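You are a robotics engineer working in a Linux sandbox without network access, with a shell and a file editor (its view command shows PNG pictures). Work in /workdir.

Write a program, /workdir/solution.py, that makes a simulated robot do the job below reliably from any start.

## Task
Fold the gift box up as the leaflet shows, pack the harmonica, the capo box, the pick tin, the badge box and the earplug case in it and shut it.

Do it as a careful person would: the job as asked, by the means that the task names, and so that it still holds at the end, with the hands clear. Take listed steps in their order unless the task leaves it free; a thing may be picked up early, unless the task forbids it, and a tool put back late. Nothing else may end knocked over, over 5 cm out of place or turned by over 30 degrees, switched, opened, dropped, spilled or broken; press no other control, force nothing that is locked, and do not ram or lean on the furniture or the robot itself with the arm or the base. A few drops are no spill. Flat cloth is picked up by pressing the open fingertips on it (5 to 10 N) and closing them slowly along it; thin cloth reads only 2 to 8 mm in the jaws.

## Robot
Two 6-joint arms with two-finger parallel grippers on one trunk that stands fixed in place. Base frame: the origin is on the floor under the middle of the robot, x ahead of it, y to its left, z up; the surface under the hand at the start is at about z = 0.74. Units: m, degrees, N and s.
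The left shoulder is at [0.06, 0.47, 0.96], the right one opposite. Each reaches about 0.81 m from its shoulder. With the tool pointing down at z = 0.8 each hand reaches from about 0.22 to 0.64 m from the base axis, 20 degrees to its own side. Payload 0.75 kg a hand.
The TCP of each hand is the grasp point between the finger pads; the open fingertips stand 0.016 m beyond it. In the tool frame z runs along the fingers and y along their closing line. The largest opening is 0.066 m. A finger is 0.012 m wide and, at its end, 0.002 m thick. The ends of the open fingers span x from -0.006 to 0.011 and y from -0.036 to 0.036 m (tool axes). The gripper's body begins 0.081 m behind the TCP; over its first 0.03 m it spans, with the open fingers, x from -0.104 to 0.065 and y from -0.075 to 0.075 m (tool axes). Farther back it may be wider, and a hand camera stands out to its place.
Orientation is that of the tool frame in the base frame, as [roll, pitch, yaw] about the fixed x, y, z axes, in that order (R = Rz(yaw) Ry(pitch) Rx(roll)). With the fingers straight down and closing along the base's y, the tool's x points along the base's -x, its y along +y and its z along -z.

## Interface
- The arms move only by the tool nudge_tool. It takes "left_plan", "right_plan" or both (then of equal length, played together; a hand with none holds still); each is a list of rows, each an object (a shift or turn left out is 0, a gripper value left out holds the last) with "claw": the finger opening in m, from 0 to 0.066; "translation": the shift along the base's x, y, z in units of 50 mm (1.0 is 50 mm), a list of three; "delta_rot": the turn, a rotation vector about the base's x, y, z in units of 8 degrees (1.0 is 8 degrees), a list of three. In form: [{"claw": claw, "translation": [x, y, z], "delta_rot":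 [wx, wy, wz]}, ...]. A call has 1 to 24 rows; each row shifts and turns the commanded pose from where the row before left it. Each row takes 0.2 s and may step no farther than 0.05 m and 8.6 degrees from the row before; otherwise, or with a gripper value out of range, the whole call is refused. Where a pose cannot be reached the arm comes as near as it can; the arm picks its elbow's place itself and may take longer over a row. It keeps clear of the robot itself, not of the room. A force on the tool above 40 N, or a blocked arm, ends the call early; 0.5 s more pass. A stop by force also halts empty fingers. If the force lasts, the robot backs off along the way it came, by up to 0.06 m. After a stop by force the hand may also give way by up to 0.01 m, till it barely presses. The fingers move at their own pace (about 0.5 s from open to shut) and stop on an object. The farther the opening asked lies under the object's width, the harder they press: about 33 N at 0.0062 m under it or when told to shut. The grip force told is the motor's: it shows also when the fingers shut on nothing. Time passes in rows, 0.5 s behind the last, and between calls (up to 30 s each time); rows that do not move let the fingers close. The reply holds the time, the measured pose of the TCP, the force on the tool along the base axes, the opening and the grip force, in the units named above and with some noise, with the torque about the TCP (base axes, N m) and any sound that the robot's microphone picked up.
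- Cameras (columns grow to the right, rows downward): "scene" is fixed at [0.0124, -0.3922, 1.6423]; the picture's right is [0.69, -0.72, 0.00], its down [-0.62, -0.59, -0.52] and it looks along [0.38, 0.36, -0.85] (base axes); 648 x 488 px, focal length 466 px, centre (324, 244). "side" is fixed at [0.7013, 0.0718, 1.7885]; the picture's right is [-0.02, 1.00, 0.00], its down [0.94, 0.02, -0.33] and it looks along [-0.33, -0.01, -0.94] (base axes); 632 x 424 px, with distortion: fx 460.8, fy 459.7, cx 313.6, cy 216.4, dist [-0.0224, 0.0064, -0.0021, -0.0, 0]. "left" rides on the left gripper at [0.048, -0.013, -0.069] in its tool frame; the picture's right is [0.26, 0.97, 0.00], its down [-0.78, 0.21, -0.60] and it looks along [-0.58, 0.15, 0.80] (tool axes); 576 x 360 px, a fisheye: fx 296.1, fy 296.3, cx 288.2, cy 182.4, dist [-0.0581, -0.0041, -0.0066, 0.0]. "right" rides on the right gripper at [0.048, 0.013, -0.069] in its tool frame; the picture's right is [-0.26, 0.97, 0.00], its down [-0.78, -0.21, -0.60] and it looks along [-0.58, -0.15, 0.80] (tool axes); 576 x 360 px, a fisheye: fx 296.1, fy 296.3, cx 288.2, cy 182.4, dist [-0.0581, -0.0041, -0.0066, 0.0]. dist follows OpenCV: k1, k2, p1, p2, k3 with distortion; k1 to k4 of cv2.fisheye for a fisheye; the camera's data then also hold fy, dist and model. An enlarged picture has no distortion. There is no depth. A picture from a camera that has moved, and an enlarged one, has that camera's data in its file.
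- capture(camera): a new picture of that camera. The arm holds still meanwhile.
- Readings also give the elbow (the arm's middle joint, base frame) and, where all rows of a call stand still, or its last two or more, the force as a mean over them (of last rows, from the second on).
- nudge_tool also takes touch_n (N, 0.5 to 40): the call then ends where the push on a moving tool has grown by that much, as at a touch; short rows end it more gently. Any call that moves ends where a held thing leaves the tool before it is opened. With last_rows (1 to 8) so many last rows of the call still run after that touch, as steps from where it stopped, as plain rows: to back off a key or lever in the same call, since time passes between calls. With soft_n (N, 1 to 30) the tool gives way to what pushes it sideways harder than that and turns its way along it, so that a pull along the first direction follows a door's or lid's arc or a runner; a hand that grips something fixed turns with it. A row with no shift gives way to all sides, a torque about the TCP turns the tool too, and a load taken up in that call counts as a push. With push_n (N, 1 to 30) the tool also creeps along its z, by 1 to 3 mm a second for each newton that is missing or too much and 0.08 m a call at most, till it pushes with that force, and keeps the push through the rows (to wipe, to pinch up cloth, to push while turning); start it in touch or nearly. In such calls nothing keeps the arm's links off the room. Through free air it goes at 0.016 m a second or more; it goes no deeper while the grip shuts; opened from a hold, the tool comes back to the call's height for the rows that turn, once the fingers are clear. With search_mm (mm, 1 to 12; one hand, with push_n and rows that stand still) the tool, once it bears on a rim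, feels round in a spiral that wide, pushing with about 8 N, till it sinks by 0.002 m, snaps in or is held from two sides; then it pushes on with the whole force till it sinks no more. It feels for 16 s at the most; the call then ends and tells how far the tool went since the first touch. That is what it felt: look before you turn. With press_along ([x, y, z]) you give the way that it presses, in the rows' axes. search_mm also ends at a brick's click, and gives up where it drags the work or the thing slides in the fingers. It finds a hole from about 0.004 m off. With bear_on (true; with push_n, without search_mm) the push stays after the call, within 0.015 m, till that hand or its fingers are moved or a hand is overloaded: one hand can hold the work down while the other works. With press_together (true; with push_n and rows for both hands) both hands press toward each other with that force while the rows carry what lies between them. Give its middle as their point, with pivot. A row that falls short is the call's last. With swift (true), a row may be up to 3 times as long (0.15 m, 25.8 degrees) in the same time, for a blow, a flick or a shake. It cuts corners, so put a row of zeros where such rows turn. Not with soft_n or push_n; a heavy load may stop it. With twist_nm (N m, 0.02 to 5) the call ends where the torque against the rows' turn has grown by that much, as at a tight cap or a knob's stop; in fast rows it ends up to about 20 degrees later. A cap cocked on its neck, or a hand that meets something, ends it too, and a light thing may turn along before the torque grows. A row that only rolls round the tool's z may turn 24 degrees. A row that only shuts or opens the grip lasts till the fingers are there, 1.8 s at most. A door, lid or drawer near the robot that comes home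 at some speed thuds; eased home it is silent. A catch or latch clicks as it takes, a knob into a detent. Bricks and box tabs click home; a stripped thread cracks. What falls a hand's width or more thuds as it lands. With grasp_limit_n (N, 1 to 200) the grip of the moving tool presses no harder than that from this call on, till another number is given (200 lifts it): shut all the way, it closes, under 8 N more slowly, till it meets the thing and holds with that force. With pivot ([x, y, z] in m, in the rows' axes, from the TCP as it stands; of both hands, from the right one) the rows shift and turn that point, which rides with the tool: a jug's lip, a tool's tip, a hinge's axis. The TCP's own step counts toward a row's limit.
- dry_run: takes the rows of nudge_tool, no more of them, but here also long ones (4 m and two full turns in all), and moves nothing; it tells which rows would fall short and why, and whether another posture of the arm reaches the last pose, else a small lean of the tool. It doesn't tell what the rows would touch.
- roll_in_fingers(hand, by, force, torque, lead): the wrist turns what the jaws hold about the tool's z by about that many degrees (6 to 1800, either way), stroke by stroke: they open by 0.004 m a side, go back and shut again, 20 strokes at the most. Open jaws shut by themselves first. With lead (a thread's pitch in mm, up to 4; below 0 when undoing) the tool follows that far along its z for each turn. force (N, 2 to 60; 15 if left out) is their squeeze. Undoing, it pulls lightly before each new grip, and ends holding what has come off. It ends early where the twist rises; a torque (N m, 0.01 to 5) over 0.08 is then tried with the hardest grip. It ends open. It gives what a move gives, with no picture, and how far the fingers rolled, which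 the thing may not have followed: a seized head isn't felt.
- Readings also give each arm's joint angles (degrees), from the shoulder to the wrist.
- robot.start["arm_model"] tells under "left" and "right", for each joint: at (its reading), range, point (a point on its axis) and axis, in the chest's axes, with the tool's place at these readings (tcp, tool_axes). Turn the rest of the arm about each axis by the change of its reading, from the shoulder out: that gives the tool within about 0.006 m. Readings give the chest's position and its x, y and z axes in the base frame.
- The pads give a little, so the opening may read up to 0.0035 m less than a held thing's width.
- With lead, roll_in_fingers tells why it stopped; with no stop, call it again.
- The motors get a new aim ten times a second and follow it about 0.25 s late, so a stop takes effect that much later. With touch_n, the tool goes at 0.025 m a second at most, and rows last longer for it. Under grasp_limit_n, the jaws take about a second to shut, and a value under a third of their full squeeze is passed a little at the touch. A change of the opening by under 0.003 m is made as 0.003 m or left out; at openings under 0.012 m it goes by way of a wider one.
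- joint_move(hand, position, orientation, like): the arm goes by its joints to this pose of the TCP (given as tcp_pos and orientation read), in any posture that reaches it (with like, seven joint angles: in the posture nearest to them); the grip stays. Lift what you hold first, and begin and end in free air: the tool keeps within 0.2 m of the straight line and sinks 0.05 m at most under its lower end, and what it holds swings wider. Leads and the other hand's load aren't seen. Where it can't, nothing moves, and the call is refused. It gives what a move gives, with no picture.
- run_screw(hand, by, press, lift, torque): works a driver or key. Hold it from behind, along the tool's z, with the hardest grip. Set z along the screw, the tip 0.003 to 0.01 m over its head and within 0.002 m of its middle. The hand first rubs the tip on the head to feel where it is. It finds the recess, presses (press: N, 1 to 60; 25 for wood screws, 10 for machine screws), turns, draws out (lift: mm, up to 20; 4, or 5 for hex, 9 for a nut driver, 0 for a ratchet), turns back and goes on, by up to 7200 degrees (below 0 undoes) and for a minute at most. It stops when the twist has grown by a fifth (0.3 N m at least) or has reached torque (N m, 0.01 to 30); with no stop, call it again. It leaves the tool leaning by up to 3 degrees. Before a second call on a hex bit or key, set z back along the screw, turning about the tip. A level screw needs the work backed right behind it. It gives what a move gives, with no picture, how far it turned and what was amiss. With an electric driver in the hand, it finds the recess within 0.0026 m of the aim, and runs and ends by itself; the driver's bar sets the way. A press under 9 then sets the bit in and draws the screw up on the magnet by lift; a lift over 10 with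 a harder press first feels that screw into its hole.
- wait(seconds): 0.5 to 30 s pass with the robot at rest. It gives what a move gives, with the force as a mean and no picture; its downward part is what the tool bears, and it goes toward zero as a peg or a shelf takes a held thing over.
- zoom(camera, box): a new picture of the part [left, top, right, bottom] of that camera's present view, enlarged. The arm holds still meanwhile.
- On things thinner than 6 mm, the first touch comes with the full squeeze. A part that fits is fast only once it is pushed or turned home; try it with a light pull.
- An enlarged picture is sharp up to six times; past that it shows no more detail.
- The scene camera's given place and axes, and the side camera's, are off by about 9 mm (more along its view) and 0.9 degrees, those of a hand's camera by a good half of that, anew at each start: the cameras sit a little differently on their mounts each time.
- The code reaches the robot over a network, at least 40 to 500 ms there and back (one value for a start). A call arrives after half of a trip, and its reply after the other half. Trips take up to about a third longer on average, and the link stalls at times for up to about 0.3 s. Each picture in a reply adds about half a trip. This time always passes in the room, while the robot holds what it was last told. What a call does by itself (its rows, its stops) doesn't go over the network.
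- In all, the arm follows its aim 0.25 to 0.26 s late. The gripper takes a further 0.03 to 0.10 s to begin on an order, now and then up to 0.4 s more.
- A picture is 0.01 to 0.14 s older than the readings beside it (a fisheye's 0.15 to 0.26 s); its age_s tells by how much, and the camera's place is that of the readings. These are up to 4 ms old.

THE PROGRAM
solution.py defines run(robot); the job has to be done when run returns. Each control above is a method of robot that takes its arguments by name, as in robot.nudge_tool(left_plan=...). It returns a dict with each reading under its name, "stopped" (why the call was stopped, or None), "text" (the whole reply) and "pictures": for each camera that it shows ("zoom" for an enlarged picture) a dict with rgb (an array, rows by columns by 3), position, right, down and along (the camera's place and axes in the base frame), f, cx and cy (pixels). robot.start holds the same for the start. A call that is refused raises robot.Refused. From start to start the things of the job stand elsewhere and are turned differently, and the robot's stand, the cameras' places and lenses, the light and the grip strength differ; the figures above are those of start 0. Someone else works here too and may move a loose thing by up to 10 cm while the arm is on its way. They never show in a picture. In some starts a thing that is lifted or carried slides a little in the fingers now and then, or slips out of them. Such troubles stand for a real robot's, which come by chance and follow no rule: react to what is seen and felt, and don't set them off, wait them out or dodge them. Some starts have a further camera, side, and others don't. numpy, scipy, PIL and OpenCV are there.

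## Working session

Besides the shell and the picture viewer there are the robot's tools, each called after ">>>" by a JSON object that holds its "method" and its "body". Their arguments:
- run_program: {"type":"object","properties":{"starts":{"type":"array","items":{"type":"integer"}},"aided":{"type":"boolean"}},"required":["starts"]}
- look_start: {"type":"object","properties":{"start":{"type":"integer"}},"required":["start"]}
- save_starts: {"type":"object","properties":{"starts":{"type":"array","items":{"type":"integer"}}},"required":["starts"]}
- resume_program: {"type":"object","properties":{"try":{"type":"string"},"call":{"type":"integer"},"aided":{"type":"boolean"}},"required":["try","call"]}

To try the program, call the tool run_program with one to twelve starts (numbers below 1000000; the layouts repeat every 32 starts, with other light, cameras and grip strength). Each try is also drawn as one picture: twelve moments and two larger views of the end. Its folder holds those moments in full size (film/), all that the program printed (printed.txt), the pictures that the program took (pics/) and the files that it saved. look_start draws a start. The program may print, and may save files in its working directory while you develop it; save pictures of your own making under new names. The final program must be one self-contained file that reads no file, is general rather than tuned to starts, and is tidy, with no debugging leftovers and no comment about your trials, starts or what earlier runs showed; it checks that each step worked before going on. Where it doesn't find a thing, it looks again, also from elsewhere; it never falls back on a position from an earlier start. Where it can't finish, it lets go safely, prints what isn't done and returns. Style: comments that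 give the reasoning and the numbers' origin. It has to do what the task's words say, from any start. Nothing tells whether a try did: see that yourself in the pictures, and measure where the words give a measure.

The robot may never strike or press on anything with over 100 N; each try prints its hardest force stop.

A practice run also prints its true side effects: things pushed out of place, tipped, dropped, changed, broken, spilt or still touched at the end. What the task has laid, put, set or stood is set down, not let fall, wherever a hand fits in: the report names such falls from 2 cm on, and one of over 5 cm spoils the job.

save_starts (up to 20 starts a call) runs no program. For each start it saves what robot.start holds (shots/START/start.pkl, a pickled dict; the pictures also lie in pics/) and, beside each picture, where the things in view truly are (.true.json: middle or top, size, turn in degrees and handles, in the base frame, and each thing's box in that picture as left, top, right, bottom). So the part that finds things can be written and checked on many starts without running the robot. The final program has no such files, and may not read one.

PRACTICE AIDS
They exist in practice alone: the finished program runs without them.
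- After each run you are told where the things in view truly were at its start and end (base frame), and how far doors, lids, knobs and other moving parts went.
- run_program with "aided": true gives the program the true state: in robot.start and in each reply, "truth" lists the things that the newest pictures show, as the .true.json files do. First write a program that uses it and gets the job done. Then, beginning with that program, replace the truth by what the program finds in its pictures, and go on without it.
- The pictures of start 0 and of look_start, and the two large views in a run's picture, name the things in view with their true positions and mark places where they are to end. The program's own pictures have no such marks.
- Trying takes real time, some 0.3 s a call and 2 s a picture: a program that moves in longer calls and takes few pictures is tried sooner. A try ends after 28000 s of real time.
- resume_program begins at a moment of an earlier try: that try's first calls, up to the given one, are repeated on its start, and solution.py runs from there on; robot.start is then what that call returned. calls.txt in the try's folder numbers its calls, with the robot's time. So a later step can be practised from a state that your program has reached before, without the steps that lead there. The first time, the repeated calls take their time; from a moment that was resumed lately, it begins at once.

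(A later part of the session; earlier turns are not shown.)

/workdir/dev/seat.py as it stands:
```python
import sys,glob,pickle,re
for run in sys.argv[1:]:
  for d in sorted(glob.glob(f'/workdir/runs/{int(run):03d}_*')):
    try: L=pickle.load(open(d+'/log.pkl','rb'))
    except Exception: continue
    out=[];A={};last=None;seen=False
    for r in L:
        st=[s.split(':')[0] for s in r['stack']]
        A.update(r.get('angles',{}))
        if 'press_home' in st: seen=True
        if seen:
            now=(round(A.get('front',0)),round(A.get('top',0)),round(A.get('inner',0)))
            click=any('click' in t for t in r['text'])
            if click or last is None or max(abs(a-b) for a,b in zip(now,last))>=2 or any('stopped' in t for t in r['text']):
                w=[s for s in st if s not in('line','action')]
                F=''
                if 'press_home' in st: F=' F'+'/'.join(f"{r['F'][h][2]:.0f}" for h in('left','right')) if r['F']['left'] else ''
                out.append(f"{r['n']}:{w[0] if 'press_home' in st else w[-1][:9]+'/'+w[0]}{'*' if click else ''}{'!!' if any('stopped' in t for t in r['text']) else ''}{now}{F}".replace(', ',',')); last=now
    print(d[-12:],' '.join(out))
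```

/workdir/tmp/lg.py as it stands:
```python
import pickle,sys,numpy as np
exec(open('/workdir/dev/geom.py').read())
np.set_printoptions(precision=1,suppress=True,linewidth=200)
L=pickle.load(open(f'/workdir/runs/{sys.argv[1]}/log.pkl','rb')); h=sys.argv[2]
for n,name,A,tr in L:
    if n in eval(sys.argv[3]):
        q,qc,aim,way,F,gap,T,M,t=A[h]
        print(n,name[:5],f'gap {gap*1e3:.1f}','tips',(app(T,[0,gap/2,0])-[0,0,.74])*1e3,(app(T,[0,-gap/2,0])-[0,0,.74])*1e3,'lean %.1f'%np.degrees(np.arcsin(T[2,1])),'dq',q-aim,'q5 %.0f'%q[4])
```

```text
TROUBLE shut the box 990 could not shut the lid

start 57: the program ran to its end; ended at 1885 s after 899 calls; force stops 0; side effects: none; picture: runs/074_start57/film.png
truly, at the start (base frame, m): gift box middle [0.455, -0.082, 0.741], turned 16.0 degrees; harmonica middle [0.554, -0.428, 0.75], turned 164.0 degrees; gift box inside top [0.454, -0.08, 0.743], turned 16.0 degrees; capo box middle [0.62, -0.299, 0.75], turned 69.0 degrees; pick tin middle [0.343, -0.365, 0.749], turned -143.0 degrees; badge box middle [0.52, 0.363, 0.749], turned -142.0 degrees; earplug case middle [0.432, 0.336, 0.75], turned 34.0 degrees; gift box left lid wing middle [0.292, 0.085, 0.741], turned to 0.0 degrees (shut 90.0, open 0.0); gift box lid middle [0.401, 0.112, 0.741], turned to 0.0 degrees (shut 90.0, open 0.0); gift box left back ear middle [0.309, -0.016, 0.741], turned to 0.0 degrees (shut 90.0, open 0.0); gift box back wall middle [0.427, 0.018, 0.741], turned to -0.0 degrees (shut 90.0, open 0.0); gift box left front ear middle [0.364, -0.213, 0.741], turned to -0.0 degrees (shut 90.0, open 0.0); gift box lid flap middle [0.376, 0.202, 0.741], turned to 0.0 degrees (shut 90.0, open 0.0); gift box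 left side middle [0.336, -0.115, 0.741], turned to 0.0 degrees (shut 90.0, open 0.0); gift box right lid wing middle [0.508, 0.146, 0.741], turned to 0.0 degrees (shut 90.0, open 0.0); gift box wall top middle [0.49, -0.21, 0.741], turned to -0.0 degrees (shut 90.0, open 0.0)
truly, at the end (base frame, m): gift box middle [0.376, -0.012, 0.741], turned 1.0 degrees; harmonica middle [0.353, -0.058, 0.753], turned -177.0 degrees; gift box inside top [0.376, -0.011, 0.743], turned 1.0 degrees; capo box middle [0.344, 0.03, 0.753], turned 1.0 degrees; pick tin middle [0.425, 0.018, 0.752], turned 1.0 degrees; badge box middle [0.348, -0.015, 0.752], turned 180.0 degrees; earplug case middle [0.435, -0.039, 0.753], turned 89.0 degrees; gift box wall top middle [0.377, -0.086, 0.795], turned to 89.5 degrees (shut 90.0, open 0.0); gift box left front ear middle [0.31, -0.087, 0.768], turned to 89.6 degrees (shut 90.0, open 0.0); gift box front wall middle [0.378, -0.089, 0.768], turned to 89.5 degrees (shut 90.0, open 0.0); gift box inner wall middle [0.377, -0.082, 0.768], turned to 89.8 degrees (shut 90.0, open 0.0); gift box lid flap middle [0.377, -0.078, 0.773], turned to 87.5 degrees (shut 90.0, open 0.0); gift box left back ear middle [0.308, 0.06, 0.768], turned to 89.4 degrees (shut 90.0, open 0.0); gift box right front ear middle [0.445, -0.085, 0.768], turned to 89.6 degrees (shut 90.0, open 0.0); gift box back wall middle [0.375, 0.065, 0.768], turned to 87.6 degrees (shut 90.0, open 0.0); gift box left side middle [0.28, -0.014, 0.768], turned to 89.3 degrees (shut 90.0, open 0.0)
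truly, parts that move: gift box left lid wing turns from 90 (shut) to 0 (open) degrees: 0 at the start, 0 to 156 on the way, 90 at the end; gift box lid turns from 90 (shut) to 0 (open) degrees: 0 at the start, -1.3 to 92.2 on the way, 92.2 at the end; gift box left back ear turns from 90 (shut) to 0 (open) degrees: 0 at the start, -68.7 to 140.9 on the way, 89.4 at the end; gift box back wall turns from 90 (shut) to 0 (open) degrees: -0 at the start, -1.6 to 90.6 on the way, 87.6 at the end; gift box left front ear turns from 90 (shut) to 0 (open) degrees: -0 at the start, -68.3 to 144.1 on the way, 89.6 at the end; gift box lid flap turns from 90 (shut) to 0 (open) degrees: 0 at the start, 0 to 133.1 on the way, 87.5 at the end; gift box left side turns from 90 (shut) to 0 (open) degrees: 0 at the start, 0 to 159.3 on the way, 89.3 at the end; gift box right lid wing turns from 90 (shut) to 0 (open) degrees: 0 at the start, 0 to 165.8 on the way, 98.8 at the end
[0@0] [1@56] [2@100] [3@334] [4@359] 409 !! ['heard: click, click']
[5@416] [6@449] [7@655] [8@701] 715 fit 0.00 moved [0. 0.] off [-0.4 -5.7] 0.0 
[9@727] [10@750] [11@778] move the badge box: the badge box is not between the fingers
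[12@823] [13@849] DONE 899

start 59: the program ran to its end; ended at 1957 s after 901 calls; force stops 0; side effects: none; picture: runs/074_start59/film.png
truly, at the start (base frame, m): gift box middle [0.411, -0.066, 0.741], turned 33.0 degrees; harmonica middle [0.563, -0.311, 0.75], turned -14.0 degrees; gift box inside top [0.41, -0.064, 0.743], turned 33.0 degrees; capo box middle [0.395, -0.326, 0.75], turned -6.0 degrees; pick tin middle [0.529, -0.435, 0.749], turned 33.0 degrees; badge box middle [0.44, 0.342, 0.749], turned 139.0 degrees; earplug case middle [0.352, 0.359, 0.75], turned 100.0 degrees; gift box lid middle [0.302, 0.104, 0.741], turned to 0.0 degrees (shut 90.0, open 0.0); gift box back wall middle [0.355, 0.021, 0.741], turned to -0.0 degrees (shut 90.0, open 0.0); gift box right lid wing middle [0.395, 0.167, 0.741], turned to 0.0 degrees (shut 90.0, open 0.0); gift box right back ear middle [0.459, 0.087, 0.741], turned to 0.0 degrees (shut 90.0, open 0.0); gift box lid flap middle [0.252, 0.183, 0.741], turned to 0.0 degrees (shut 90.0, open 0.0); gift box left lid wing middle [0.206, 0.046, 0.741], turned to 0.0 degrees (shut 90.0, open 0.0); gift box left back ear middle [0.252, -0.046, 0.741], turned to 0.0 degrees (shut 90.0, open 0.0); gift box left side middle [0.307, -0.132, 0.741], turned to 0.0 degrees (shut 90.0, open 0.0); gift box left front ear middle [0.362, -0.218, 0.741], turned to -0.0 degrees (shut 90.0, open 0.0)
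truly, at the end (base frame, m): gift box middle [0.372, -0.009, 0.741], turned 0.0 degrees; harmonica middle [0.348, -0.053, 0.753], turned 3.0 degrees; gift box inside top [0.372, -0.008, 0.743], turned 0.0 degrees; capo box middle [0.336, 0.038, 0.753], turned -179.0 degrees; pick tin middle [0.418, 0.02, 0.752], turned -179.0 degrees; badge box middle [0.346, -0.008, 0.752], turned -1.0 degrees; earplug case middle [0.429, -0.036, 0.753], turned 28.0 degrees; gift box wall top middle [0.372, -0.083, 0.795], turned to 90.4 degrees (shut 90.0, open 0.0); gift box left front ear middle [0.305, -0.083, 0.768], turned to 89.6 degrees (shut 90.0, open 0.0); gift box front wall middle [0.372, -0.086, 0.768], turned to 89.5 degrees (shut 90.0, open 0.0); gift box inner wall middle [0.372, -0.079, 0.768], turned to 88.9 degrees (shut 90.0, open 0.0); gift box lid flap middle [0.372, -0.075, 0.772], turned to 87.3 degrees (shut 90.0, open 0.0); gift box left back ear middle [0.304, 0.064, 0.768], turned to 89.5 degrees (shut 90.0, open 0.0); gift box back wall middle [0.372, 0.068, 0.768], turned to 87.6 degrees (shut 90.0, open 0.0); gift box right front ear middle [0.439, -0.083, 0.768], turned to 89.6 degrees (shut 90.0, open 0.0); gift box right back ear middle [0.439, 0.064, 0.768], turned to 89.5 degrees (shut 90.0, open 0.0)
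truly, parts that move: gift box lid turns from 90 (shut) to 0 (open) degrees: 0 at the start, -0.4 to 92.4 on the way, 92.4 at the end; gift box back wall turns from 90 (shut) to 0 (open) degrees: -0 at the start, -2 to 90.6 on the way, 87.6 at the end; gift box right lid wing turns from 90 (shut) to 0 (open) degrees: 0 at the start, 0 to 158.5 on the way, 94.1 at the end; gift box right back ear turns from 90 (shut) to 0 (open) degrees: 0 at the start, -64.4 to 158 on the way, 89.5 at the end; gift box lid flap turns from 90 (shut) to 0 (open) degrees: 0 at the start, 0 to 127.9 on the way, 87.3 at the end; gift box left lid wing turns from 90 (shut) to 0 (open) degrees: 0 at the start, 0 to 158.1 on the way, 90.2 at the end; gift box left back ear turns from 90 (shut) to 0 (open) degrees: 0 at the start, -61 to 138.7 on the way, 89.5 at the end; gift box left side turns from 90 (shut) to 0 (open) degrees: 0 at the start, 0 to 156.9 on the way, 89.3 at the end
[0@0] [1@60] [2@100] [3@335] [4@360] 409 !! ['heard: click, click']
[5@415] [6@448] raise the near wing: not done yet
[7@672] [8@718] [9@742] 755 fit 0.00 moved [0. 0.] off [ 3.7 -3.1] 1.1 
[10@769] [11@797] [12@822] [13@852] DONE 901

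start 60: the program ran to its end; ended at 1924 s after 902 calls; force stops 0; side effects: none; picture: runs/074_start60/film.png
truly, at the start (base frame, m): gift box middle [0.415, -0.124, 0.741], turned -17.0 degrees; harmonica middle [0.53, -0.472, 0.75], turned -47.0 degrees; gift box inside top [0.415, -0.123, 0.743], turned -17.0 degrees; capo box middle [0.637, -0.341, 0.75], turned 156.0 degrees; pick tin middle [0.403, -0.469, 0.749], turned -122.0 degrees; badge box middle [0.506, 0.268, 0.749], turned -90.0 degrees; earplug case middle [0.606, 0.331, 0.75], turned -172.0 degrees; gift box inner wall middle [0.366, -0.279, 0.741], turned to -0.0 degrees (shut 90.0, open 0.0); gift box wall top middle [0.375, -0.251, 0.741], turned to -0.0 degrees (shut 90.0, open 0.0); gift box left back ear middle [0.328, 0.01, 0.741], turned to 0.0 degrees (shut 90.0, open 0.0); gift box front wall middle [0.384, -0.223, 0.741], turned to -0.0 degrees (shut 90.0, open 0.0); gift box left lid wing middle [0.369, 0.105, 0.741], turned to 0.0 degrees (shut 90.0, open 0.0); gift box left front ear middle [0.267, -0.185, 0.741], turned to -0.0 degrees (shut 90.0, open 0.0); gift box left side middle [0.297, -0.087, 0.741], turned to 0.0 degrees (shut 90.0, open 0.0); gift box right front ear middle [0.501, -0.259, 0.741], turned to -0.0 degrees (shut 90.0, open 0.0); gift box back wall middle [0.446, -0.026, 0.741], turned to -0.0 degrees (shut 90.0, open 0.0)
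truly, at the end (base frame, m): gift box middle [0.38, -0.01, 0.741], turned 0.0 degrees; harmonica middle [0.349, -0.051, 0.753], turned -1.0 degrees; gift box inside top [0.38, -0.008, 0.743], turned 0.0 degrees; capo box middle [0.34, 0.043, 0.753], turned -177.0 degrees; pick tin middle [0.426, 0.02, 0.752], turned -179.0 degrees; badge box middle [0.352, -0.009, 0.752], turned -179.0 degrees; earplug case middle [0.436, -0.036, 0.753], turned 168.0 degrees; gift box wall top middle [0.38, -0.084, 0.795], turned to 90.3 degrees (shut 90.0, open 0.0); gift box left front ear middle [0.313, -0.084, 0.768], turned to 89.6 degrees (shut 90.0, open 0.0); gift box front wall middle [0.381, -0.087, 0.768], turned to 89.5 degrees (shut 90.0, open 0.0); gift box inner wall middle [0.38, -0.08, 0.768], turned to 88.9 degrees (shut 90.0, open 0.0); gift box lid flap middle [0.38, -0.075, 0.772], turned to 87.3 degrees (shut 90.0, open 0.0); gift box left back ear middle [0.312, 0.063, 0.768], turned to 89.5 degrees (shut 90.0, open 0.0); gift box back wall middle [0.379, 0.068, 0.768], turned to 87.6 degrees (shut 90.0, open 0.0); gift box right front ear middle [0.448, -0.083, 0.768], turned to 89.6 degrees (shut 90.0, open 0.0); gift box right back ear middle [0.447, 0.064, 0.768], turned to 89.5 degrees (shut 90.0, open 0.0)
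truly, parts that move: gift box inner wall turns from 90 (shut) to 0 (open) degrees: -0 at the start, -0 to 126.7 on the way, 88.9 at the end; gift box wall top turns from 90 (shut) to 0 (open) degrees: -0 at the start, -1.5 to 93.8 on the way, 90.3 at the end; gift box left back ear turns from 90 (shut) to 0 (open) degrees: 0 at the start, -59.7 to 141.8 on the way, 89.5 at the end; gift box front wall turns from 90 (shut) to 0 (open) degrees: -0 at the start, -0.1 to 90.5 on the way, 89.5 at the end; gift box left lid wing turns from 90 (shut) to 0 (open) degrees: 0 at the start, 0 to 160.1 on the way, 89.1 at the end; gift box left front ear turns from 90 (shut) to 0 (open) degrees: -0 at the start, -59.4 to 144.4 on the way, 89.6 at the end; gift box left side turns from 90 (shut) to 0 (open) degrees: 0 at the start, 0 to 156.5 on the way, 89.4 at the end; gift box right front ear turns from 90 (shut) to 0 (open) degrees: -0 at the start, -73.3 to 144.1 on the way, 89.6 at the end
[0@0] [1@60] [2@85] [3@312] [4@337] 385 !! ['heard: click, click']
[5@391] [6@424] raise the near wing: not done yet
raise the far wing: not done yet
raise the flap: not done yet
[7@685] [8@731] [9@755] [10@778] [11@799] [12@826] [13@853] DONE 902

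start 61: the program ran to its end; ended at 2231 s after 933 calls; force stops 0; side effects: none; picture: runs/074_start61/film.png
truly, at the start (base frame, m): gift box middle [0.4, 0.004, 0.741], turned -8.0 degrees; harmonica middle [0.412, -0.401, 0.75], turned 76.0 degrees; gift box inside top [0.401, 0.006, 0.743], turned -8.0 degrees; capo box middle [0.317, -0.36, 0.75], turned -115.0 degrees; pick tin middle [0.483, -0.325, 0.749], turned -179.0 degrees; badge box middle [0.356, 0.376, 0.749], turned -138.0 degrees; earplug case middle [0.47, 0.495, 0.75], turned 77.0 degrees; gift box inner wall middle [0.377, -0.157, 0.741], turned to -0.0 degrees (shut 90.0, open 0.0); gift box wall top middle [0.381, -0.128, 0.741], turned to -0.0 degrees (shut 90.0, open 0.0); gift box front wall middle [0.386, -0.098, 0.741], turned to -0.0 degrees (shut 90.0, open 0.0); gift box left back ear middle [0.293, 0.123, 0.741], turned to 0.0 degrees (shut 90.0, open 0.0); gift box back wall middle [0.415, 0.106, 0.741], turned to -0.0 degrees (shut 90.0, open 0.0); gift box right front ear middle [0.508, -0.115, 0.741], turned to -0.0 degrees (shut 90.0, open 0.0); gift box left side middle [0.279, 0.021, 0.741], turned to 0.0 degrees (shut 90.0, open 0.0); gift box left lid wing middle [0.319, 0.222, 0.741], turned to 0.0 degrees (shut 90.0, open 0.0); gift box lid middle [0.429, 0.203, 0.741], turned to 0.0 degrees (shut 90.0, open 0.0)
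truly, at the end (base frame, m): gift box middle [0.38, -0.012, 0.741], turned 0.0 degrees; harmonica middle [0.35, -0.056, 0.753], turned 3.0 degrees; gift box inside top [0.38, -0.01, 0.743], turned 0.0 degrees; capo box middle [0.347, 0.038, 0.753], turned 174.0 degrees; pick tin middle [0.429, 0.027, 0.752], turned -177.0 degrees; badge box middle [0.342, -0.007, 0.752], turned 179.0 degrees; earplug case middle [0.435, -0.034, 0.753], turned 94.0 degrees; gift box wall top middle [0.38, -0.085, 0.795], turned to 87.3 degrees (shut 90.0, open 0.0); gift box left front ear middle [0.312, -0.085, 0.768], turned to 89.6 degrees (shut 90.0, open 0.0); gift box front wall middle [0.38, -0.088, 0.768], turned to 89.5 degrees (shut 90.0, open 0.0); gift box inner wall middle [0.38, -0.081, 0.769], turned to 91.9 degrees (shut 90.0, open 0.0); gift box lid flap middle [0.38, -0.077, 0.773], turned to 87.5 degrees (shut 90.0, open 0.0); gift box left back ear middle [0.312, 0.062, 0.768], turned to 89.4 degrees (shut 90.0, open 0.0); gift box right front ear middle [0.447, -0.085, 0.768], turned to 89.6 degrees (shut 90.0, open 0.0); gift box back wall middle [0.379, 0.066, 0.768], turned to 87.6 degrees (shut 90.0, open 0.0); gift box left side middle [0.283, -0.012, 0.768], turned to 89.3 degrees (shut 90.0, open 0.0)
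truly, parts that move: gift box inner wall turns from 90 (shut) to 0 (open) degrees: -0 at the start, -0 to 127.8 on the way, 91.9 at the end; gift box wall top turns from 90 (shut) to 0 (open) degrees: -0 at the start, -0.4 to 90.3 on the way, 87.3 at the end; gift box front wall turns from 90 (shut) to 0 (open) degrees: -0 at the start, -0.1 to 90.5 on the way, 89.5 at the end; gift box left back ear turns from 90 (shut) to 0 (open) degrees: 0 at the start, -69 to 141.6 on the way, 89.4 at the end; gift box back wall turns from 90 (shut) to 0 (open) degrees: -0 at the start, -2.1 to 90.5 on the way, 87.6 at the end; gift box right front ear turns from 90 (shut) to 0 (open) degrees: -0 at the start, -39.5 to 144.4 on the way, 89.6 at the end; gift box left side turns from 90 (shut) to 0 (open) degrees: 0 at the start, 0 to 159.4 on the way, 89.3 at the end; gift box left lid wing turns from 90 (shut) to 0 (open) degrees: 0 at the start, 0 to 155.6 on the way, 89.2 at the end
[0@0] [1@60] [2@125] raise the far side: not done yet
[3@366] [4@391] 438 !! ['heard: click, click']
[5@444] [6@477] raise the near wing: not done yet
raise the far wing: not done yet
raise the flap: not done yet
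[7@711] [8@757] [9@779] [10@805] [11@832] [12@858] [13@883] DONE 933

start 63: the program ran to its end; ended at 1934 s after 884 calls; force stops 0; side effects: none; picture: runs/074_start63/film.png
truly, at the start (base frame, m): gift box middle [0.467, -0.041, 0.741], turned 10.0 degrees; harmonica middle [0.667, -0.312, 0.75], turned -120.0 degrees; gift box inside top [0.466, -0.039, 0.743], turned 10.0 degrees; capo box middle [0.568, -0.341, 0.75], turned 63.0 degrees; pick tin middle [0.388, -0.323, 0.749], turned -87.0 degrees; badge box middle [0.418, 0.356, 0.749], turned 161.0 degrees; earplug case middle [0.672, 0.319, 0.75], turned 12.0 degrees; gift box left back ear middle [0.327, 0.039, 0.741], turned to 0.0 degrees (shut 90.0, open 0.0); gift box left lid wing middle [0.32, 0.141, 0.741], turned to 0.0 degrees (shut 90.0, open 0.0); gift box left side middle [0.345, -0.062, 0.741], turned to 0.0 degrees (shut 90.0, open 0.0); gift box back wall middle [0.448, 0.061, 0.741], turned to -0.0 degrees (shut 90.0, open 0.0); gift box lid middle [0.431, 0.158, 0.741], turned to 0.0 degrees (shut 90.0, open 0.0); gift box lid flap middle [0.415, 0.25, 0.741], turned to 0.0 degrees (shut 90.0, open 0.0); gift box left front ear middle [0.363, -0.163, 0.741], turned to -0.0 degrees (shut 90.0, open 0.0); gift box right lid wing middle [0.541, 0.181, 0.741], turned to 0.0 degrees (shut 90.0, open 0.0); gift box right back ear middle [0.57, 0.082, 0.741], turned to 0.0 degrees (shut 90.0, open 0.0)
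truly, at the end (base frame, m): gift box middle [0.382, -0.009, 0.741], turned 0.0 degrees; harmonica middle [0.354, -0.052, 0.753], turned 180.0 degrees; gift box inside top [0.382, -0.007, 0.743], turned 0.0 degrees; capo box middle [0.348, 0.041, 0.753], turned 0.0 degrees; pick tin middle [0.428, 0.018, 0.752], turned 0.0 degrees; badge box middle [0.351, -0.007, 0.752], turned 179.0 degrees; earplug case middle [0.441, -0.04, 0.753], turned -31.0 degrees; gift box wall top middle [0.382, -0.082, 0.794], turned to 90.7 degrees (shut 90.0, open 0.0); gift box left front ear middle [0.314, -0.082, 0.768], turned to 89.6 degrees (shut 90.0, open 0.0); gift box front wall middle [0.382, -0.085, 0.768], turned to 89.5 degrees (shut 90.0, open 0.0); gift box left back ear middle [0.315, 0.065, 0.768], turned to 89.4 degrees (shut 90.0, open 0.0); gift box inner wall middle [0.382, -0.078, 0.768], turned to 88.5 degrees (shut 90.0, open 0.0); gift box lid flap middle [0.382, -0.074, 0.772], turned to 87.3 degrees (shut 90.0, open 0.0); gift box back wall middle [0.382, 0.069, 0.768], turned to 87.6 degrees (shut 90.0, open 0.0); gift box right front ear middle [0.449, -0.082, 0.768], turned to 89.6 degrees (shut 90.0, open 0.0); gift box right back ear middle [0.45, 0.065, 0.768], turned to 89.5 degrees (shut 90.0, open 0.0)
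truly, parts that move: gift box left back ear turns from 90 (shut) to 0 (open) degrees: 0 at the start, -63.1 to 139.6 on the way, 89.4 at the end; gift box left lid wing turns from 90 (shut) to 0 (open) degrees: 0 at the start, 0 to 159.3 on the way, 89.4 at the end; gift box left side turns from 90 (shut) to 0 (open) degrees: 0 at the start, 0 to 157.5 on the way, 89.3 at the end; gift box back wall turns from 90 (shut) to 0 (open) degrees: -0 at the start, -1.7 to 90.6 on the way, 87.6 at the end; gift box lid turns from 90 (shut) to 0 (open) degrees: 0 at the start, -1.5 to 92.4 on the way, 92.4 at the end; gift box lid flap turns from 90 (shut) to 0 (open) degrees: 0 at the start, 0 to 128.1 on the way, 87.3 at the end; gift box left front ear turns from 90 (shut) to 0 (open) degrees: -0 at the start, -62.7 to 143.1 on the way, 89.6 at the end; gift box right lid wing turns from 90 (shut) to 0 (open) degrees: 0 at the start, 0 to 158.5 on the way, 94.2 at the end
[0@0] [1@52] [2@77] [3@317] [4@342] 391 !! ['heard: click, click']
[5@397] [6@430] raise the flap: not done yet
[7@653] [8@699] [9@726] [10@751] [11@780] [12@807] [13@834] DONE 884

start 64: the program ran to its end; ended at 1863 s after 895 calls; force stops 0; side effects: none; picture: runs/074_start64/film.png
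truly, at the start (base frame, m): gift box middle [0.485, -0.011, 0.741], turned -7.0 degrees; harmonica middle [0.46, -0.323, 0.75], turned -115.0 degrees; gift box inside top [0.485, -0.009, 0.743], turned -7.0 degrees; capo box middle [0.684, -0.29, 0.75], turned 118.0 degrees; pick tin middle [0.339, -0.344, 0.749], turned 112.0 degrees; badge box middle [0.353, 0.388, 0.749], turned -152.0 degrees; earplug case middle [0.531, 0.378, 0.75], turned -108.0 degrees; gift box left back ear middle [0.375, 0.106, 0.741], turned to 0.0 degrees (shut 90.0, open 0.0); gift box left side middle [0.363, 0.004, 0.741], turned to 0.0 degrees (shut 90.0, open 0.0); gift box left lid wing middle [0.399, 0.205, 0.741], turned to 0.0 degrees (shut 90.0, open 0.0); gift box back wall middle [0.498, 0.091, 0.741], turned to -0.0 degrees (shut 90.0, open 0.0); gift box left front ear middle [0.351, -0.098, 0.741], turned to -0.0 degrees (shut 90.0, open 0.0); gift box inner wall middle [0.465, -0.173, 0.741], turned to -0.0 degrees (shut 90.0, open 0.0); gift box wall top middle [0.469, -0.143, 0.741], turned to -0.0 degrees (shut 90.0, open 0.0); gift box lid middle [0.51, 0.189, 0.741], turned to 0.0 degrees (shut 90.0, open 0.0); gift box front wall middle [0.473, -0.114, 0.741], turned to -0.0 degrees (shut 90.0, open 0.0)
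truly, at the end (base frame, m): gift box middle [0.37, -0.013, 0.741], turned 0.0 degrees; harmonica middle [0.34, -0.055, 0.753], turned -179.0 degrees; gift box inside top [0.37, -0.012, 0.743], turned 0.0 degrees; capo box middle [0.338, 0.034, 0.753], turned 170.0 degrees; pick tin middle [0.416, 0.019, 0.752], turned 179.0 degrees; badge box middle [0.336, -0.01, 0.752], turned -2.0 degrees; earplug case middle [0.427, -0.038, 0.753], turned -179.0 degrees; gift box wall top middle [0.37, -0.087, 0.795], turned to 77.9 degrees (shut 90.0, open 0.0); gift box left front ear middle [0.302, -0.086, 0.768], turned to 89.6 degrees (shut 90.0, open 0.0); gift box front wall middle [0.37, -0.09, 0.768], turned to 89.6 degrees (shut 90.0, open 0.0); gift box inner wall middle [0.37, -0.083, 0.77], turned to 101.2 degrees (shut 90.0, open 0.0); gift box lid flap middle [0.37, -0.079, 0.773], turned to 87.7 degrees (shut 90.0, open 0.0); gift box left back ear middle [0.304, 0.061, 0.768], turned to 89.5 degrees (shut 90.0, open 0.0); gift box back wall middle [0.371, 0.064, 0.768], turned to 87.6 degrees (shut 90.0, open 0.0); gift box right front ear middle [0.437, -0.087, 0.768], turned to 89.6 degrees (shut 90.0, open 0.0); gift box right back ear middle [0.439, 0.059, 0.768], turned to 89.5 degrees (shut 90.0, open 0.0)
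truly, parts that move: gift box left back ear turns from 90 (shut) to 0 (open) degrees: 0 at the start, -67.2 to 140.5 on the way, 89.5 at the end; gift box left side turns from 90 (shut) to 0 (open) degrees: 0 at the start, 0 to 158.9 on the way, 89.3 at the end; gift box left lid wing turns from 90 (shut) to 0 (open) degrees: 0 at the start, 0 to 159.8 on the way, 89.3 at the end; gift box back wall turns from 90 (shut) to 0 (open) degrees: -0 at the start, -1.8 to 90.8 on the way, 87.6 at the end; gift box left front ear turns from 90 (shut) to 0 (open) degrees: -0 at the start, -66.9 to 144.3 on the way, 89.6 at the end; gift box inner wall turns from 90 (shut) to 0 (open) degrees: -0 at the start, -0 to 125.5 on the way, 101.2 at the end; gift box wall top turns from 90 (shut) to 0 (open) degrees: -0 at the start, -0.8 to 79.6 on the way, 77.9 at the end; gift box lid turns from 90 (shut) to 0 (open) degrees: 0 at the start, -1.4 to 92.1 on the way, 92.1 at the end
[0@0] [1@60] [2@100] [3@325] [4@350] 398 !! ['heard: click, click']
[5@404] [6@437] [7@627] slide the box: not done yet
[8@690] 702 fit 0.00 moved [0. 0.] off [ 7.5 -0.4] 1.4 
[9@713] [10@745] [11@772] move the badge box: the badge box is not between the fingers
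[12@819] [13@846] DONE 895

start 66: the program ran to its end; ended at 1974 s after 957 calls; force stops 0; side effects: none; picture: runs/074_start66/film.png
truly, at the start (base frame, m): gift box middle [0.372, -0.03, 0.741], turned 25.0 degrees; harmonica middle [0.627, -0.292, 0.75], turned -75.0 degrees; gift box inside top [0.371, -0.029, 0.743], turned 25.0 degrees; capo box middle [0.336, -0.299, 0.75], turned -93.0 degrees; pick tin middle [0.318, -0.403, 0.749], turned 120.0 degrees; badge box middle [0.342, 0.422, 0.749], turned 123.0 degrees; earplug case middle [0.528, 0.417, 0.75], turned -37.0 degrees; gift box right lid wing middle [0.386, 0.203, 0.741], turned to 0.0 degrees (shut 90.0, open 0.0); gift box right back ear middle [0.439, 0.115, 0.741], turned to 0.0 degrees (shut 90.0, open 0.0); gift box lid middle [0.286, 0.152, 0.741], turned to -0.0 degrees (shut 90.0, open 0.0); gift box back wall middle [0.328, 0.063, 0.741], turned to -0.0 degrees (shut 90.0, open 0.0); gift box right side middle [0.483, 0.023, 0.741], turned to 0.0 degrees (shut 90.0, open 0.0); gift box lid flap middle [0.246, 0.236, 0.741], turned to 0.0 degrees (shut 90.0, open 0.0); gift box left lid wing middle [0.183, 0.107, 0.741], turned to 0.0 degrees (shut 90.0, open 0.0); gift box left back ear middle [0.217, 0.01, 0.741], turned to 0.0 degrees (shut 90.0, open 0.0); gift box left front ear middle [0.305, -0.175, 0.741], turned to -0.0 degrees (shut 90.0, open 0.0)
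truly, at the end (base frame, m): gift box middle [0.374, -0.016, 0.741], turned 0.0 degrees; harmonica middle [0.347, -0.06, 0.753], turned -177.0 degrees; gift box inside top [0.374, -0.014, 0.743], turned 0.0 degrees; capo box middle [0.335, 0.031, 0.753], turned -1.0 degrees; pick tin middle [0.419, 0.014, 0.752], turned -1.0 degrees; badge box middle [0.347, -0.013, 0.752], turned 178.0 degrees; earplug case middle [0.432, -0.044, 0.753], turned -107.0 degrees; gift box wall top middle [0.374, -0.09, 0.795], turned to 90.4 degrees (shut 90.0, open 0.0); gift box left front ear middle [0.307, -0.089, 0.768], turned to 89.6 degrees (shut 90.0, open 0.0); gift box front wall middle [0.374, -0.093, 0.768], turned to 89.5 degrees (shut 90.0, open 0.0); gift box inner wall middle [0.374, -0.086, 0.768], turned to 88.9 degrees (shut 90.0, open 0.0); gift box lid flap middle [0.374, -0.081, 0.772], turned to 87.3 degrees (shut 90.0, open 0.0); gift box left back ear middle [0.307, 0.058, 0.768], turned to 89.5 degrees (shut 90.0, open 0.0); gift box right front ear middle [0.442, -0.09, 0.768], turned to 89.6 degrees (shut 90.0, open 0.0); gift box back wall middle [0.375, 0.062, 0.768], turned to 87.6 degrees (shut 90.0, open 0.0); gift box left side middle [0.278, -0.016, 0.768], turned to 89.6 degrees (shut 90.0, open 0.0)
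truly, parts that move: gift box right lid wing turns from 90 (shut) to 0 (open) degrees: 0 at the start, 0 to 160.4 on the way, 95.5 at the end; gift box right back ear turns from 90 (shut) to 0 (open) degrees: 0 at the start, -63.5 to 154.3 on the way, 92.3 at the end; gift box lid turns from 90 (shut) to 0 (open) degrees: -0 at the start, -2.3 to 92.4 on the way, 92.4 at the end; gift box back wall turns from 90 (shut) to 0 (open) degrees: -0 at the start, -1.7 to 91.1 on the way, 87.6 at the end; gift box right side turns from 90 (shut) to 0 (open) degrees: 0 at the start, 0 to 157.7 on the way, 89.7 at the end; gift box lid flap turns from 90 (shut) to 0 (open) degrees: 0 at the start, 0 to 128.9 on the way, 87.3 at the end; gift box left lid wing turns from 90 (shut) to 0 (open) degrees: 0 at the start, 0 to 162.6 on the way, 89.1 at the end; gift box left back ear turns from 90 (shut) to 0 (open) degrees: 0 at the start, -56.5 to 144.3 on the way, 89.5 at the end
[0@0] [1@60] [2@97] [3@323] [4@348] 397 !! ['heard: click, click']
[5@403] [6@436] raise the near wing: not done yet
raise the far wing: not done yet
raise the far wing: not done yet
raise the far wing: not done yet
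[7@719] [8@765] 788 fit 0.00 moved [0. 0.] off [ 2.9 -2.5] 1.7 
[9@797] 811 fit 0.00 moved [0. 0.] off [ 3.9 -0.9] 1.8 
[10@825] [11@853] [12@881] [13@908] DONE 957
```

```bash
cd /workdir && python3 dev/final.py 74; cat dev/final.py; python3 dev/seat.py 74
```

```text
074_start57 harm [-26. -38.   0.]>[-24. -46.] capo [-32.  42.   1.] pick [48. 28.  1.]>[50. 30.] badg [-28.  -3.   0.] earp [ 59. -27.]
074_start59 harm [-24. -39.   0.]>[-24. -44.] capo [-37.  42.   0.]>[-36.  48.] pick [47. 29.  0.] badg [-26.   2.   0.] earp [ 57. -27.]
074_start60 harm [-31. -39.  -2.]>[-31. -41.] capo [-37.  43.   1.]>[-39.  56.] pick [48. 29.  0.] badg [-28.   1.   0.] earp [ 56. -27.]
074_start61 harm [-29. -39.   0.]>[-30. -43.] capo [-33.  42.   0.]>[-33.  51.] pick [50. 34.  1.]>[49. 38.] badg [-36.  -0.   0.]>[-38.   6.] earp [ 56. -22.]
074_start63 harm [-28. -43.   0.] capo [-33.  40.  -2.]>[-34.  50.] pick [47. 30. -1.]>[47. 28.] badg [-30.   0.   0.]>[-31.   3.] earp [ 59. -30.]
074_start64 harm [-31. -41.   1.] capo [-34.  42. -10.]>[-32.  48.] pick [47. 30. -1.]>[46. 33.] badg [-34.   4.  -2.] earp [ 57. -25.]
074_start66 harm [-27. -42.   2.]>[-27. -45.] capo [-40.  39.   0.]>[-40.  47.] pick [46. 26. -1.]>[44. 30.] badg [-26.   1.   1.]>[-27.   3.] earp [ 58. -28.]
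074_start70 harm [-26. -39.   0.]>[-25. -49.] capo [-36.  42.   2.]>[-36.  46.] pick [47. 31.  1.] badg [-31.  -1.   1.] earp [ 57. -25.]
074_start75 harm [-28. -41.   0.] capo [-34.  45.   1.]>[-35.  52.] pick [45. 33. -1.]>[42. 35.] badg [-28.   1.   0.]>[-27.   3.] earp [ 55. -18.]
074_start78 harm [-26. -41.  -1.]>[-26. -44.] capo [-34.  44.   0.]>[-35.  48.] pick [48. 27. -1.]>[47. 30.] badg [-52.   1.   0.]>[-28.   3.] earp [ 56. -25.]
074_start81 harm [-30. -39.   0.]>[-29. -48.] capo [-37.  43.   1.]>[-37.  45.] pick [46. 24. -2.]>[46. 26.] badg [-31.  -3.   1.]>[-31.  -0.] earp [ 56. -28.]>[ 58. -28.]
074_start83 harm [-34. -43.   1.]>[-33. -49.] capo [-34.  43.   0.]>[-34.  46.] pick [50. 28.  0.]>[51. 31.] badg [-35.  -2.   0.] earp [ 57. -25.]
import sys,glob,pickle,numpy as np
np.set_printoptions(precision=0,suppress=True)
N=['harmonica','capo box','pick tin','badge box','earplug case']
for run in sys.argv[1:]:
  for d in sorted(glob.glob(f'/workdir/runs/{int(run):03d}_*')):
    try: L=pickle.load(open(d+'/log.pkl','rb'))
    except Exception: continue
    S={};put={};box=None
    def rel(t):
        c,s=np.cos(np.radians(box['yaw'])),np.sin(np.radians(box['yaw'])); v=np.array(t['centre'][:2])-box['centre'][:2]
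        x,y=c*v[0]+s*v[1],-s*v[0]+c*v[1]
        return np.array([x*np.sign(c)*1e3,y*1e3,(t['yaw']-box['yaw']+90)%180-90])
    last=None
    for r in L:
        st=[s.split(':')[0] for s in r['stack']]
        T={t['name']:t for t in r['truth'] or []}; S.update(T); box=S.get('gift box')
        if 'pack' in st and 'gift box' in T:
            for n in N:
                if n in T and T[n]['centre'][2]<0.7545 and abs(rel(T[n])[:2]).max()<90:
                    put.setdefault(n,rel(T[n])); put[n+'2']=rel(T[n])
    if put: print(d[-11:],*[f"{n[:4]} {put[n][:2 if n[0]=='e' else 3]}"+(f">{put[n+'2'][:2]}" if abs(put[n]-put[n+'2'])[:2].max()>1.6 else '') for n in N if n in put])
/074_start57 396:press_home(90,59,120) F19/17 404:push(90,62,117) F19/15 405:claw(90,68,112) F20/12 406:claw(90,69,109) F21/5 407:claw(90,71,109) F20/8 408:claw(90,77,102) F20/5 409:claw*(90,80,101) F20/6 410:claw(90,80,99) F22/4 412:wait(90,83,97) F23/3 413:push(90,86,94) F23/4 414:wait(90,92,88) F24/3 447:fold_back/claw(90,90,90)
/074_start59 397:press_home(90,59,120) F18/17 405:push(90,62,117) F21/14 407:claw(90,69,108) F23/6 408:claw(90,72,109) F23/7 409:claw*(90,79,100) F22/3 410:push(90,82,98) F25/3 411:wait(90,90,91) F25/2 413:wait(90,94,87) F26/2 414:rise(90,92,87) F-8/1 650:fold_wing/wait(90,91,89)
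/074_start60 374:press_home(90,60,120) F17/16 381:push(90,64,116) F23/12 383:claw(90,69,106) F23/0 384:claw(90,71,109) F23/0 385:claw*(90,79,100) F22/-0 386:push(90,82,98) F26/-1 387:wait(90,90,90) F26/-1 389:wait(90,94,87) F26/-0 390:rise(90,92,87) F-7/-0 422:fold_back/claw(90,91,89)
/074_start61 428:press_home(90,60,120) F20/13 436:push(90,62,117) F22/10 437:claw(90,70,110) F21/9 438:claw*(90,80,100) F22/-0 440:wait(90,82,98) F24/1 442:wait(90,90,90) F25/0 475:fold_back/claw(90,88,92)
/074_start63 379:press_home(90,59,120) F19/17 387:push(90,61,118) F24/12 389:claw(90,69,108) F25/6 390:claw(90,71,109) F24/9 391:claw*(90,80,100) F23/-1 392:push(91,81,98) F26/0 393:wait(91,90,91) F24/1 395:wait(90,94,86) F25/-1 398:fold_back/fold_back_ears(90,92,87)
/074_start64 387:press_home(90,59,120) F17/13 394:push(90,64,116) F22/9 395:claw(90,67,113) F22/9 396:claw(90,69,109) F23/6 397:claw(90,71,109) F22/6 398:claw*(90,80,100) F21/3 435:fold_back/claw(90,78,101)
/074_start66 385:press_home(90,59,120) F18/19 393:push(90,61,118) F20/15 395:claw(90,69,107) F23/1 396:claw(90,71,109) F23/1 397:claw*(90,80,99) F23/0 398:push(90,82,97) F27/0 399:wait(90,90,90) F26/-0 401:wait(90,94,87) F25/1 402:rise(90,92,87) F-8/-0 434:fold_back/claw(90,91,89)
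/074_start70 399:press_home(90,59,120) F24/14 406:push(90,64,115) F21/9 407:claw(90,74,107) F22/7 408:claw*(90,79,100) F22/4 410:wait(91,84,95) F23/3 411:push(90,86,94) F26/2 412:wait(90,93,87) F26/2 445:fold_back/claw(90,90,89) 971:shut/push!!(90,90,89)
/074_start75 472:press_home(90,58,121) F18/14 473:rise(90,60,120) F-10/12 479:push(90,67,113) F22/9 481:claw(90,69,108) F20/4 482:claw(90,69,110) F23/10 484:claw(90,71,109) F22/6 485:claw(90,77,102) F21/4 486:claw*(90,80,101) F22/6 487:claw(90,80,99) F23/4 488:push(90,82,97) F23/2 489:wait(90,84,95) F26/4 490:push(90,86,94) F29/3 491:wait(90,94,87) F26/2 494:fold_back/fold_back_ears(90,92,87) 874:raise_bac/lift_lid(90,91,89)
/074_start78 391:press_home(90,59,121) F16/14 393:press_home(90,60,119) F-6/12 399:push(90,64,115) F21/11 400:claw(90,66,114) F20/12 401:claw(90,70,104) F22/5 402:claw(90,71,109) F22/8 403:claw(90,78,101) F21/5 404:claw*(90,80,100) F22/6 406:push(90,82,97) F24/3 407:wait(90,90,91) F24/3 409:wait(90,93,87) F26/3 413:fold_back/claw(90,92,89) 442:fold_back/claw(90,90,89) 826:pack/claw!!(90,90,89)
/074_start81 391:press_home(90,59,120) F18/13 399:push(90,66,114) F24/8 400:claw(90,78,103) F23/8 401:claw*(90,80,99) F23/4 402:push(90,82,97) F25/6 403:wait(90,87,93) F24/4 404:push(90,89,91) F27/4 405:wait(90,94,87) F28/4 406:rise(90,92,87) F-8/3 438:fold_back/claw(90,91,89)
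/074_start83 393:press_home(90,60,120) F19/16 401:push(90,62,118) F22/11 402:claw(90,71,109) F22/10 403:claw(90,77,102) F21/5 404:claw*(90,80,100) F22/6 406:push(90,81,98) F24/5 407:wait(90,84,96) F24/4 408:push(90,86,94) F26/4 409:wait(90,94,87) F27/3 410:rise(90,92,87) F-8/2 442:fold_back/claw(90,91,89) 911:shut/push!!(90,90,89)
```

```bash
cd /workdir && python3 lg.py 74:75 386 490 | cut -c1-230
```

```text
/workdir/runs/074_start75 1 1142
386 front_ear/wait far back ear:-30 inner:29 far side:92 near front ear:82 near back ear:-27 far front ear:80 <gift 392 -54 741 2 0> 
387 fold_front_ears/front_ear  fit 0.93 moved [0.7 0. ] off [ 2.3 -1.7] -0.3 far front ear:84(80) inner:29(29)
388 hold/rise l[-1 97 21] e[-2 -2 -1] g0  <gift 388 -51 742 2 0> 
389 hold/go l[6 -44 21] e[1 -4 9] g0 near side:86 
390 roll_front_wall/hold l[8 -44 7] e[3 -4 5] g0  
391 hold/push l[7 -42 3] e[2 -2 1] g0  
392 roll_front_wall/go r[-1 -168 131] e[-1 2 1] g66  
393 roll_front_wall/wait  
394 roll_front_wall  fit 0.94 moved [-3.5  3. ] off [ 2.8 -1.7] -0.1 inner:30(29)
395 go/claw r[2 -172 132] e[-1 1 2] g30  
396 lift_front/go r[2 -186 39] e[2 1 1] g30  
397 roll_front_wall/lift_front r[0 -170 21] e[0 -1 0] g30  
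398 lift_front/claw r[1 -169 20] e[1 1 -0] g4 inner:33 
399 roll_front_wall/lift_front r[2 -108 92] e[2 -5 -1] g2 inner:18 far side:86 front:64 near front ear:86 far front ear:86 
400 lift_front/wait  
401 roll_front_wall/lift_front r[1 -144 68] e[1 2 0] g2 inner:28 front:34 
402 lift_front/claw r[2 -144 67] e[2 1 -0] g30  
403 roll_front_wall/lift_front r[2 -160 98] e[1 2 -0] g30  
404 hold/rise l[5 -42 18] e[-3 1 -4] g0  <gift 383 -46 742 2 0> 
405 hold/go l[5 62 18] e[5 0 6] g0  
406 roll_front_wall/hold l[4 60 4] e[4 -2 2] g0  
407 hold/push l[4 60 3] e[4 -2 1] g0  
408 go/claw r[0 -162 98] e[0 0 0] g66  
409 roll_front_wall/go r[1 -110 129] e[1 -0 -1] g66  
410 roll_front_wall/wait  
411 roll_front_wall  fit 0.84 moved [-8.7  8.5] off [-0.9  1.8] 0.6 front:31(34) inner:-32(28)
412 roll/go   stopped in row 24 (right hand): the force on the tool passed
413 roll/go l[9 54 3] e[0 1 1] g0  <gift 380 -43 741 2 0> 
414 roll_front_wall/claw r[3 -194 25] e[-0 0 0] g65  
415 roll_front_wall/rise r[2 -194 108] e[-1 0 4] g66  
416 back_off/push r[2 -194 110] e[-1 0 6] g66  
417 back_off/claw r[2 -194 110] e[-1 0 6] g66  
418 back_off/draw_back r[2 -207 123] e[-1 2 5] g66  
419 back_off/draw_back r[1 -227 134] e[-2 -0 -1] g66  
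420 back_off/rise r[4 -227 177] e[1 -1 1] g66  
421 hold/rise l[4 56 21] e[-5 2 -1] g0  <gift 375 -40 742 2 0> 
422 hold/go l[-4 63 14] e[-4 1 2] g0  
423 roll_front_wall/hold l[-1 59 3] e[-1 -3 1] g0  
424 hold/push l[-1 58 3] e[-1 -4 1] g0  
425 roll_front_wall/go r[1 -110 129] e[1 -0 -1] g66  
426 roll_front_wall/wait  
427 roll_front_wall  fit 0.81 moved [-7.   4.3] off [-0.9  1. ] 0.4 front:31(33) inner:-29(28)
428 roll/go   stopped in row 24 (right hand): the force on the tool passed
429 roll/go l[6 58 3] e[-1 0 1] g0  <gift 376 -37 741 2 0> 
430 roll_front_wall/claw r[4 -197 24] e[0 0 0] g65  
431 roll_front_wall/rise r[3 -196 108] e[-1 0 4] g66  
432 back_off/push r[3 -196 108] e[-1 0 4] g66  
433 back_off/claw r[3 -196 109] e[-0 0 5] g66  
434 back_off/draw_back r[3 -209 123] e[-1 2 5] g66  
435 back_off/draw_back r[0 -229 134] e[-3 -0 -2] g66  
436 back_off/rise r[7 -230 177] e[4 -1 1] g66  
437 hold/rise l[5 64 19] e[-2 6 -3] g0  <gift 374 -32 742 2 0> 
438 hold/go l[-1 66 16] e[-1 4 4] g0  
439 roll_front_wall/hold l[2 60 4] e[2 -2 2] g0  
440 hold/push l[2 59 3] e[2 -3 1] g0  
441 roll_front_wall/go r[2 -112 130] e[2 -2 -0] g66  
442 roll_front_wall/wait  
443 roll_front_wall  fit 0.87 moved [-2.3  8.4] off [-1.2  1.5] 0.8 front:30(33) inner:-32(28)
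444 roll/go   stopped in row 24 (right hand): the force on the tool passed
445 roll/go l[2 55 3] e[-1 1 1] g0  <gift 371 -29 741 2 0> 
446 roll_front_wall/claw r[4 -196 24] e[-0 0 0] g65  
447 roll_front_wall/rise r[3 -196 108] e[-1 0 4] g66  
448 back_off/push r[3 -195 109] e[-1 1 4] g66  
449 back_off/claw r[3 -195 109] e[-1 1 5] g66  
450 back_off/draw_back r[1 -208 122] e[-3 2 4] g66  
451 back_off/draw_back r[1 -229 134] e[-3 -1 -2] g66  
452 back_off/rise r[9 -229 178] e[5 -1 3] g66  
453 hold/rise l[0 57 20] e[-2 3 -2] g0  <gift 369 -25 742 2 0> 
454 hold/go l[2 66 16] e[1 4 4] g0  
455 roll_front_wall/hold l[3 62 4] e[3 -0 2] g0  
456 hold/push l[4 60 3] e[4 -1 1] g0  
457 roll_front_wall/go r[3 -111 132] e[3 -1 2] g66  
458 roll_front_wall/wait  
459 roll_front_wall  fit 0.95 moved [-3.4  5.7] off [0.4 0.2] 0.2 front:30(33) inner:31(28)
460 roll/go r[5 -194 33] e[5 -1 2] g66  
461 roll_front_wall/roll r[2 -175 30] e[2 -1 -1] g66  
462 roll/follow r[0 -127 54] e[0 -3 -1] g56 inner:33 top:3 front:62 
463 roll/follow r[3 -102 60] e[3 -3 1] g51 front:79 near front ear:88 far front ear:88 
464 roll/follow r[3 -83 58] e[3 -3 0] g47 inner:40 top:7 front:90 near front ear:90 
465 roll/follow r[6 -70 54] e[6 -2 3] g48 inner:58 top:13 far front ear:91 
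466 roll/follow r[7 -65 49] e[7 1 7] g48 inner:74 
467 roll/follow r[7 -65 42] e[7 1 6] g42 inner:97 
468 roll/follow r[5 -65 35] e[5 1 6] g31 inner:122 
469 roll/follow r[6 -69 30] e[6 3 11] g21 inner:126 top:27 
470 roll/follow r[6 -72 27] e[6 3 11] g15 inner:124 top:43 
471 roll_front_wall/roll r[6 -73 25] e[6 -0 9] g10 top:53 
472 roll_front_wall/press_home r[7 -75 22] e[4 -2 10] g9 inner:121 top:58 far side:88 
473 press_home/rise l[2 59 76] e[-0 3 -6] g0 top:60 
474 roll_front_wall/press_home l[-103 49 100] e[-3 -2 -4] g0  
475 roll_front_wall/press_home l[-75 -49 91] e[-0 1 2] g0  
476 roll_front_wall/press_home l[-64 -71 69] e[1 -1 2] g0  
477 press_home/settle l[-64 -71 67] e[1 -1 0] g0  
478 roll_front_wall/press_home l[-63 -70 61] e[2 0 2] g0  
479 press_home/push l[-63 -69 59] e[2 1 0] g0 inner:113 top:67 
480 press_home/claw r[8 -72 20] e[4 1 8] g8  
481 press_home/claw r[8 -72 18] e[5 1 6] g11 inner:108 top:69 near side:88 
482 press_home/claw r[8 -73 18] e[5 1 6] g10  
483 press_home/claw r[7 -73 16] e[4 0 4] g13  
484 press_home/claw r[7 -73 16] e[4 0 4] g8 top:71 
485 press_home/claw r[7 -73 14] e[4 -0 2] g13 inner:102 top:77 
486 press_home/claw r[7 -73 14] e[4 -0 2] g8 top:80  heard: click, click
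487 press_home/claw r[7 -74 14] e[4 -0 2] g13 inner:99 
488 press_home/push l[-64 -65 57] e[1 5 -2] g0 top:82 
489 press_home/wait inner:95 top:84 
490 press_home/push l[-64 -64 56] e[1 6 -3] g0  
```

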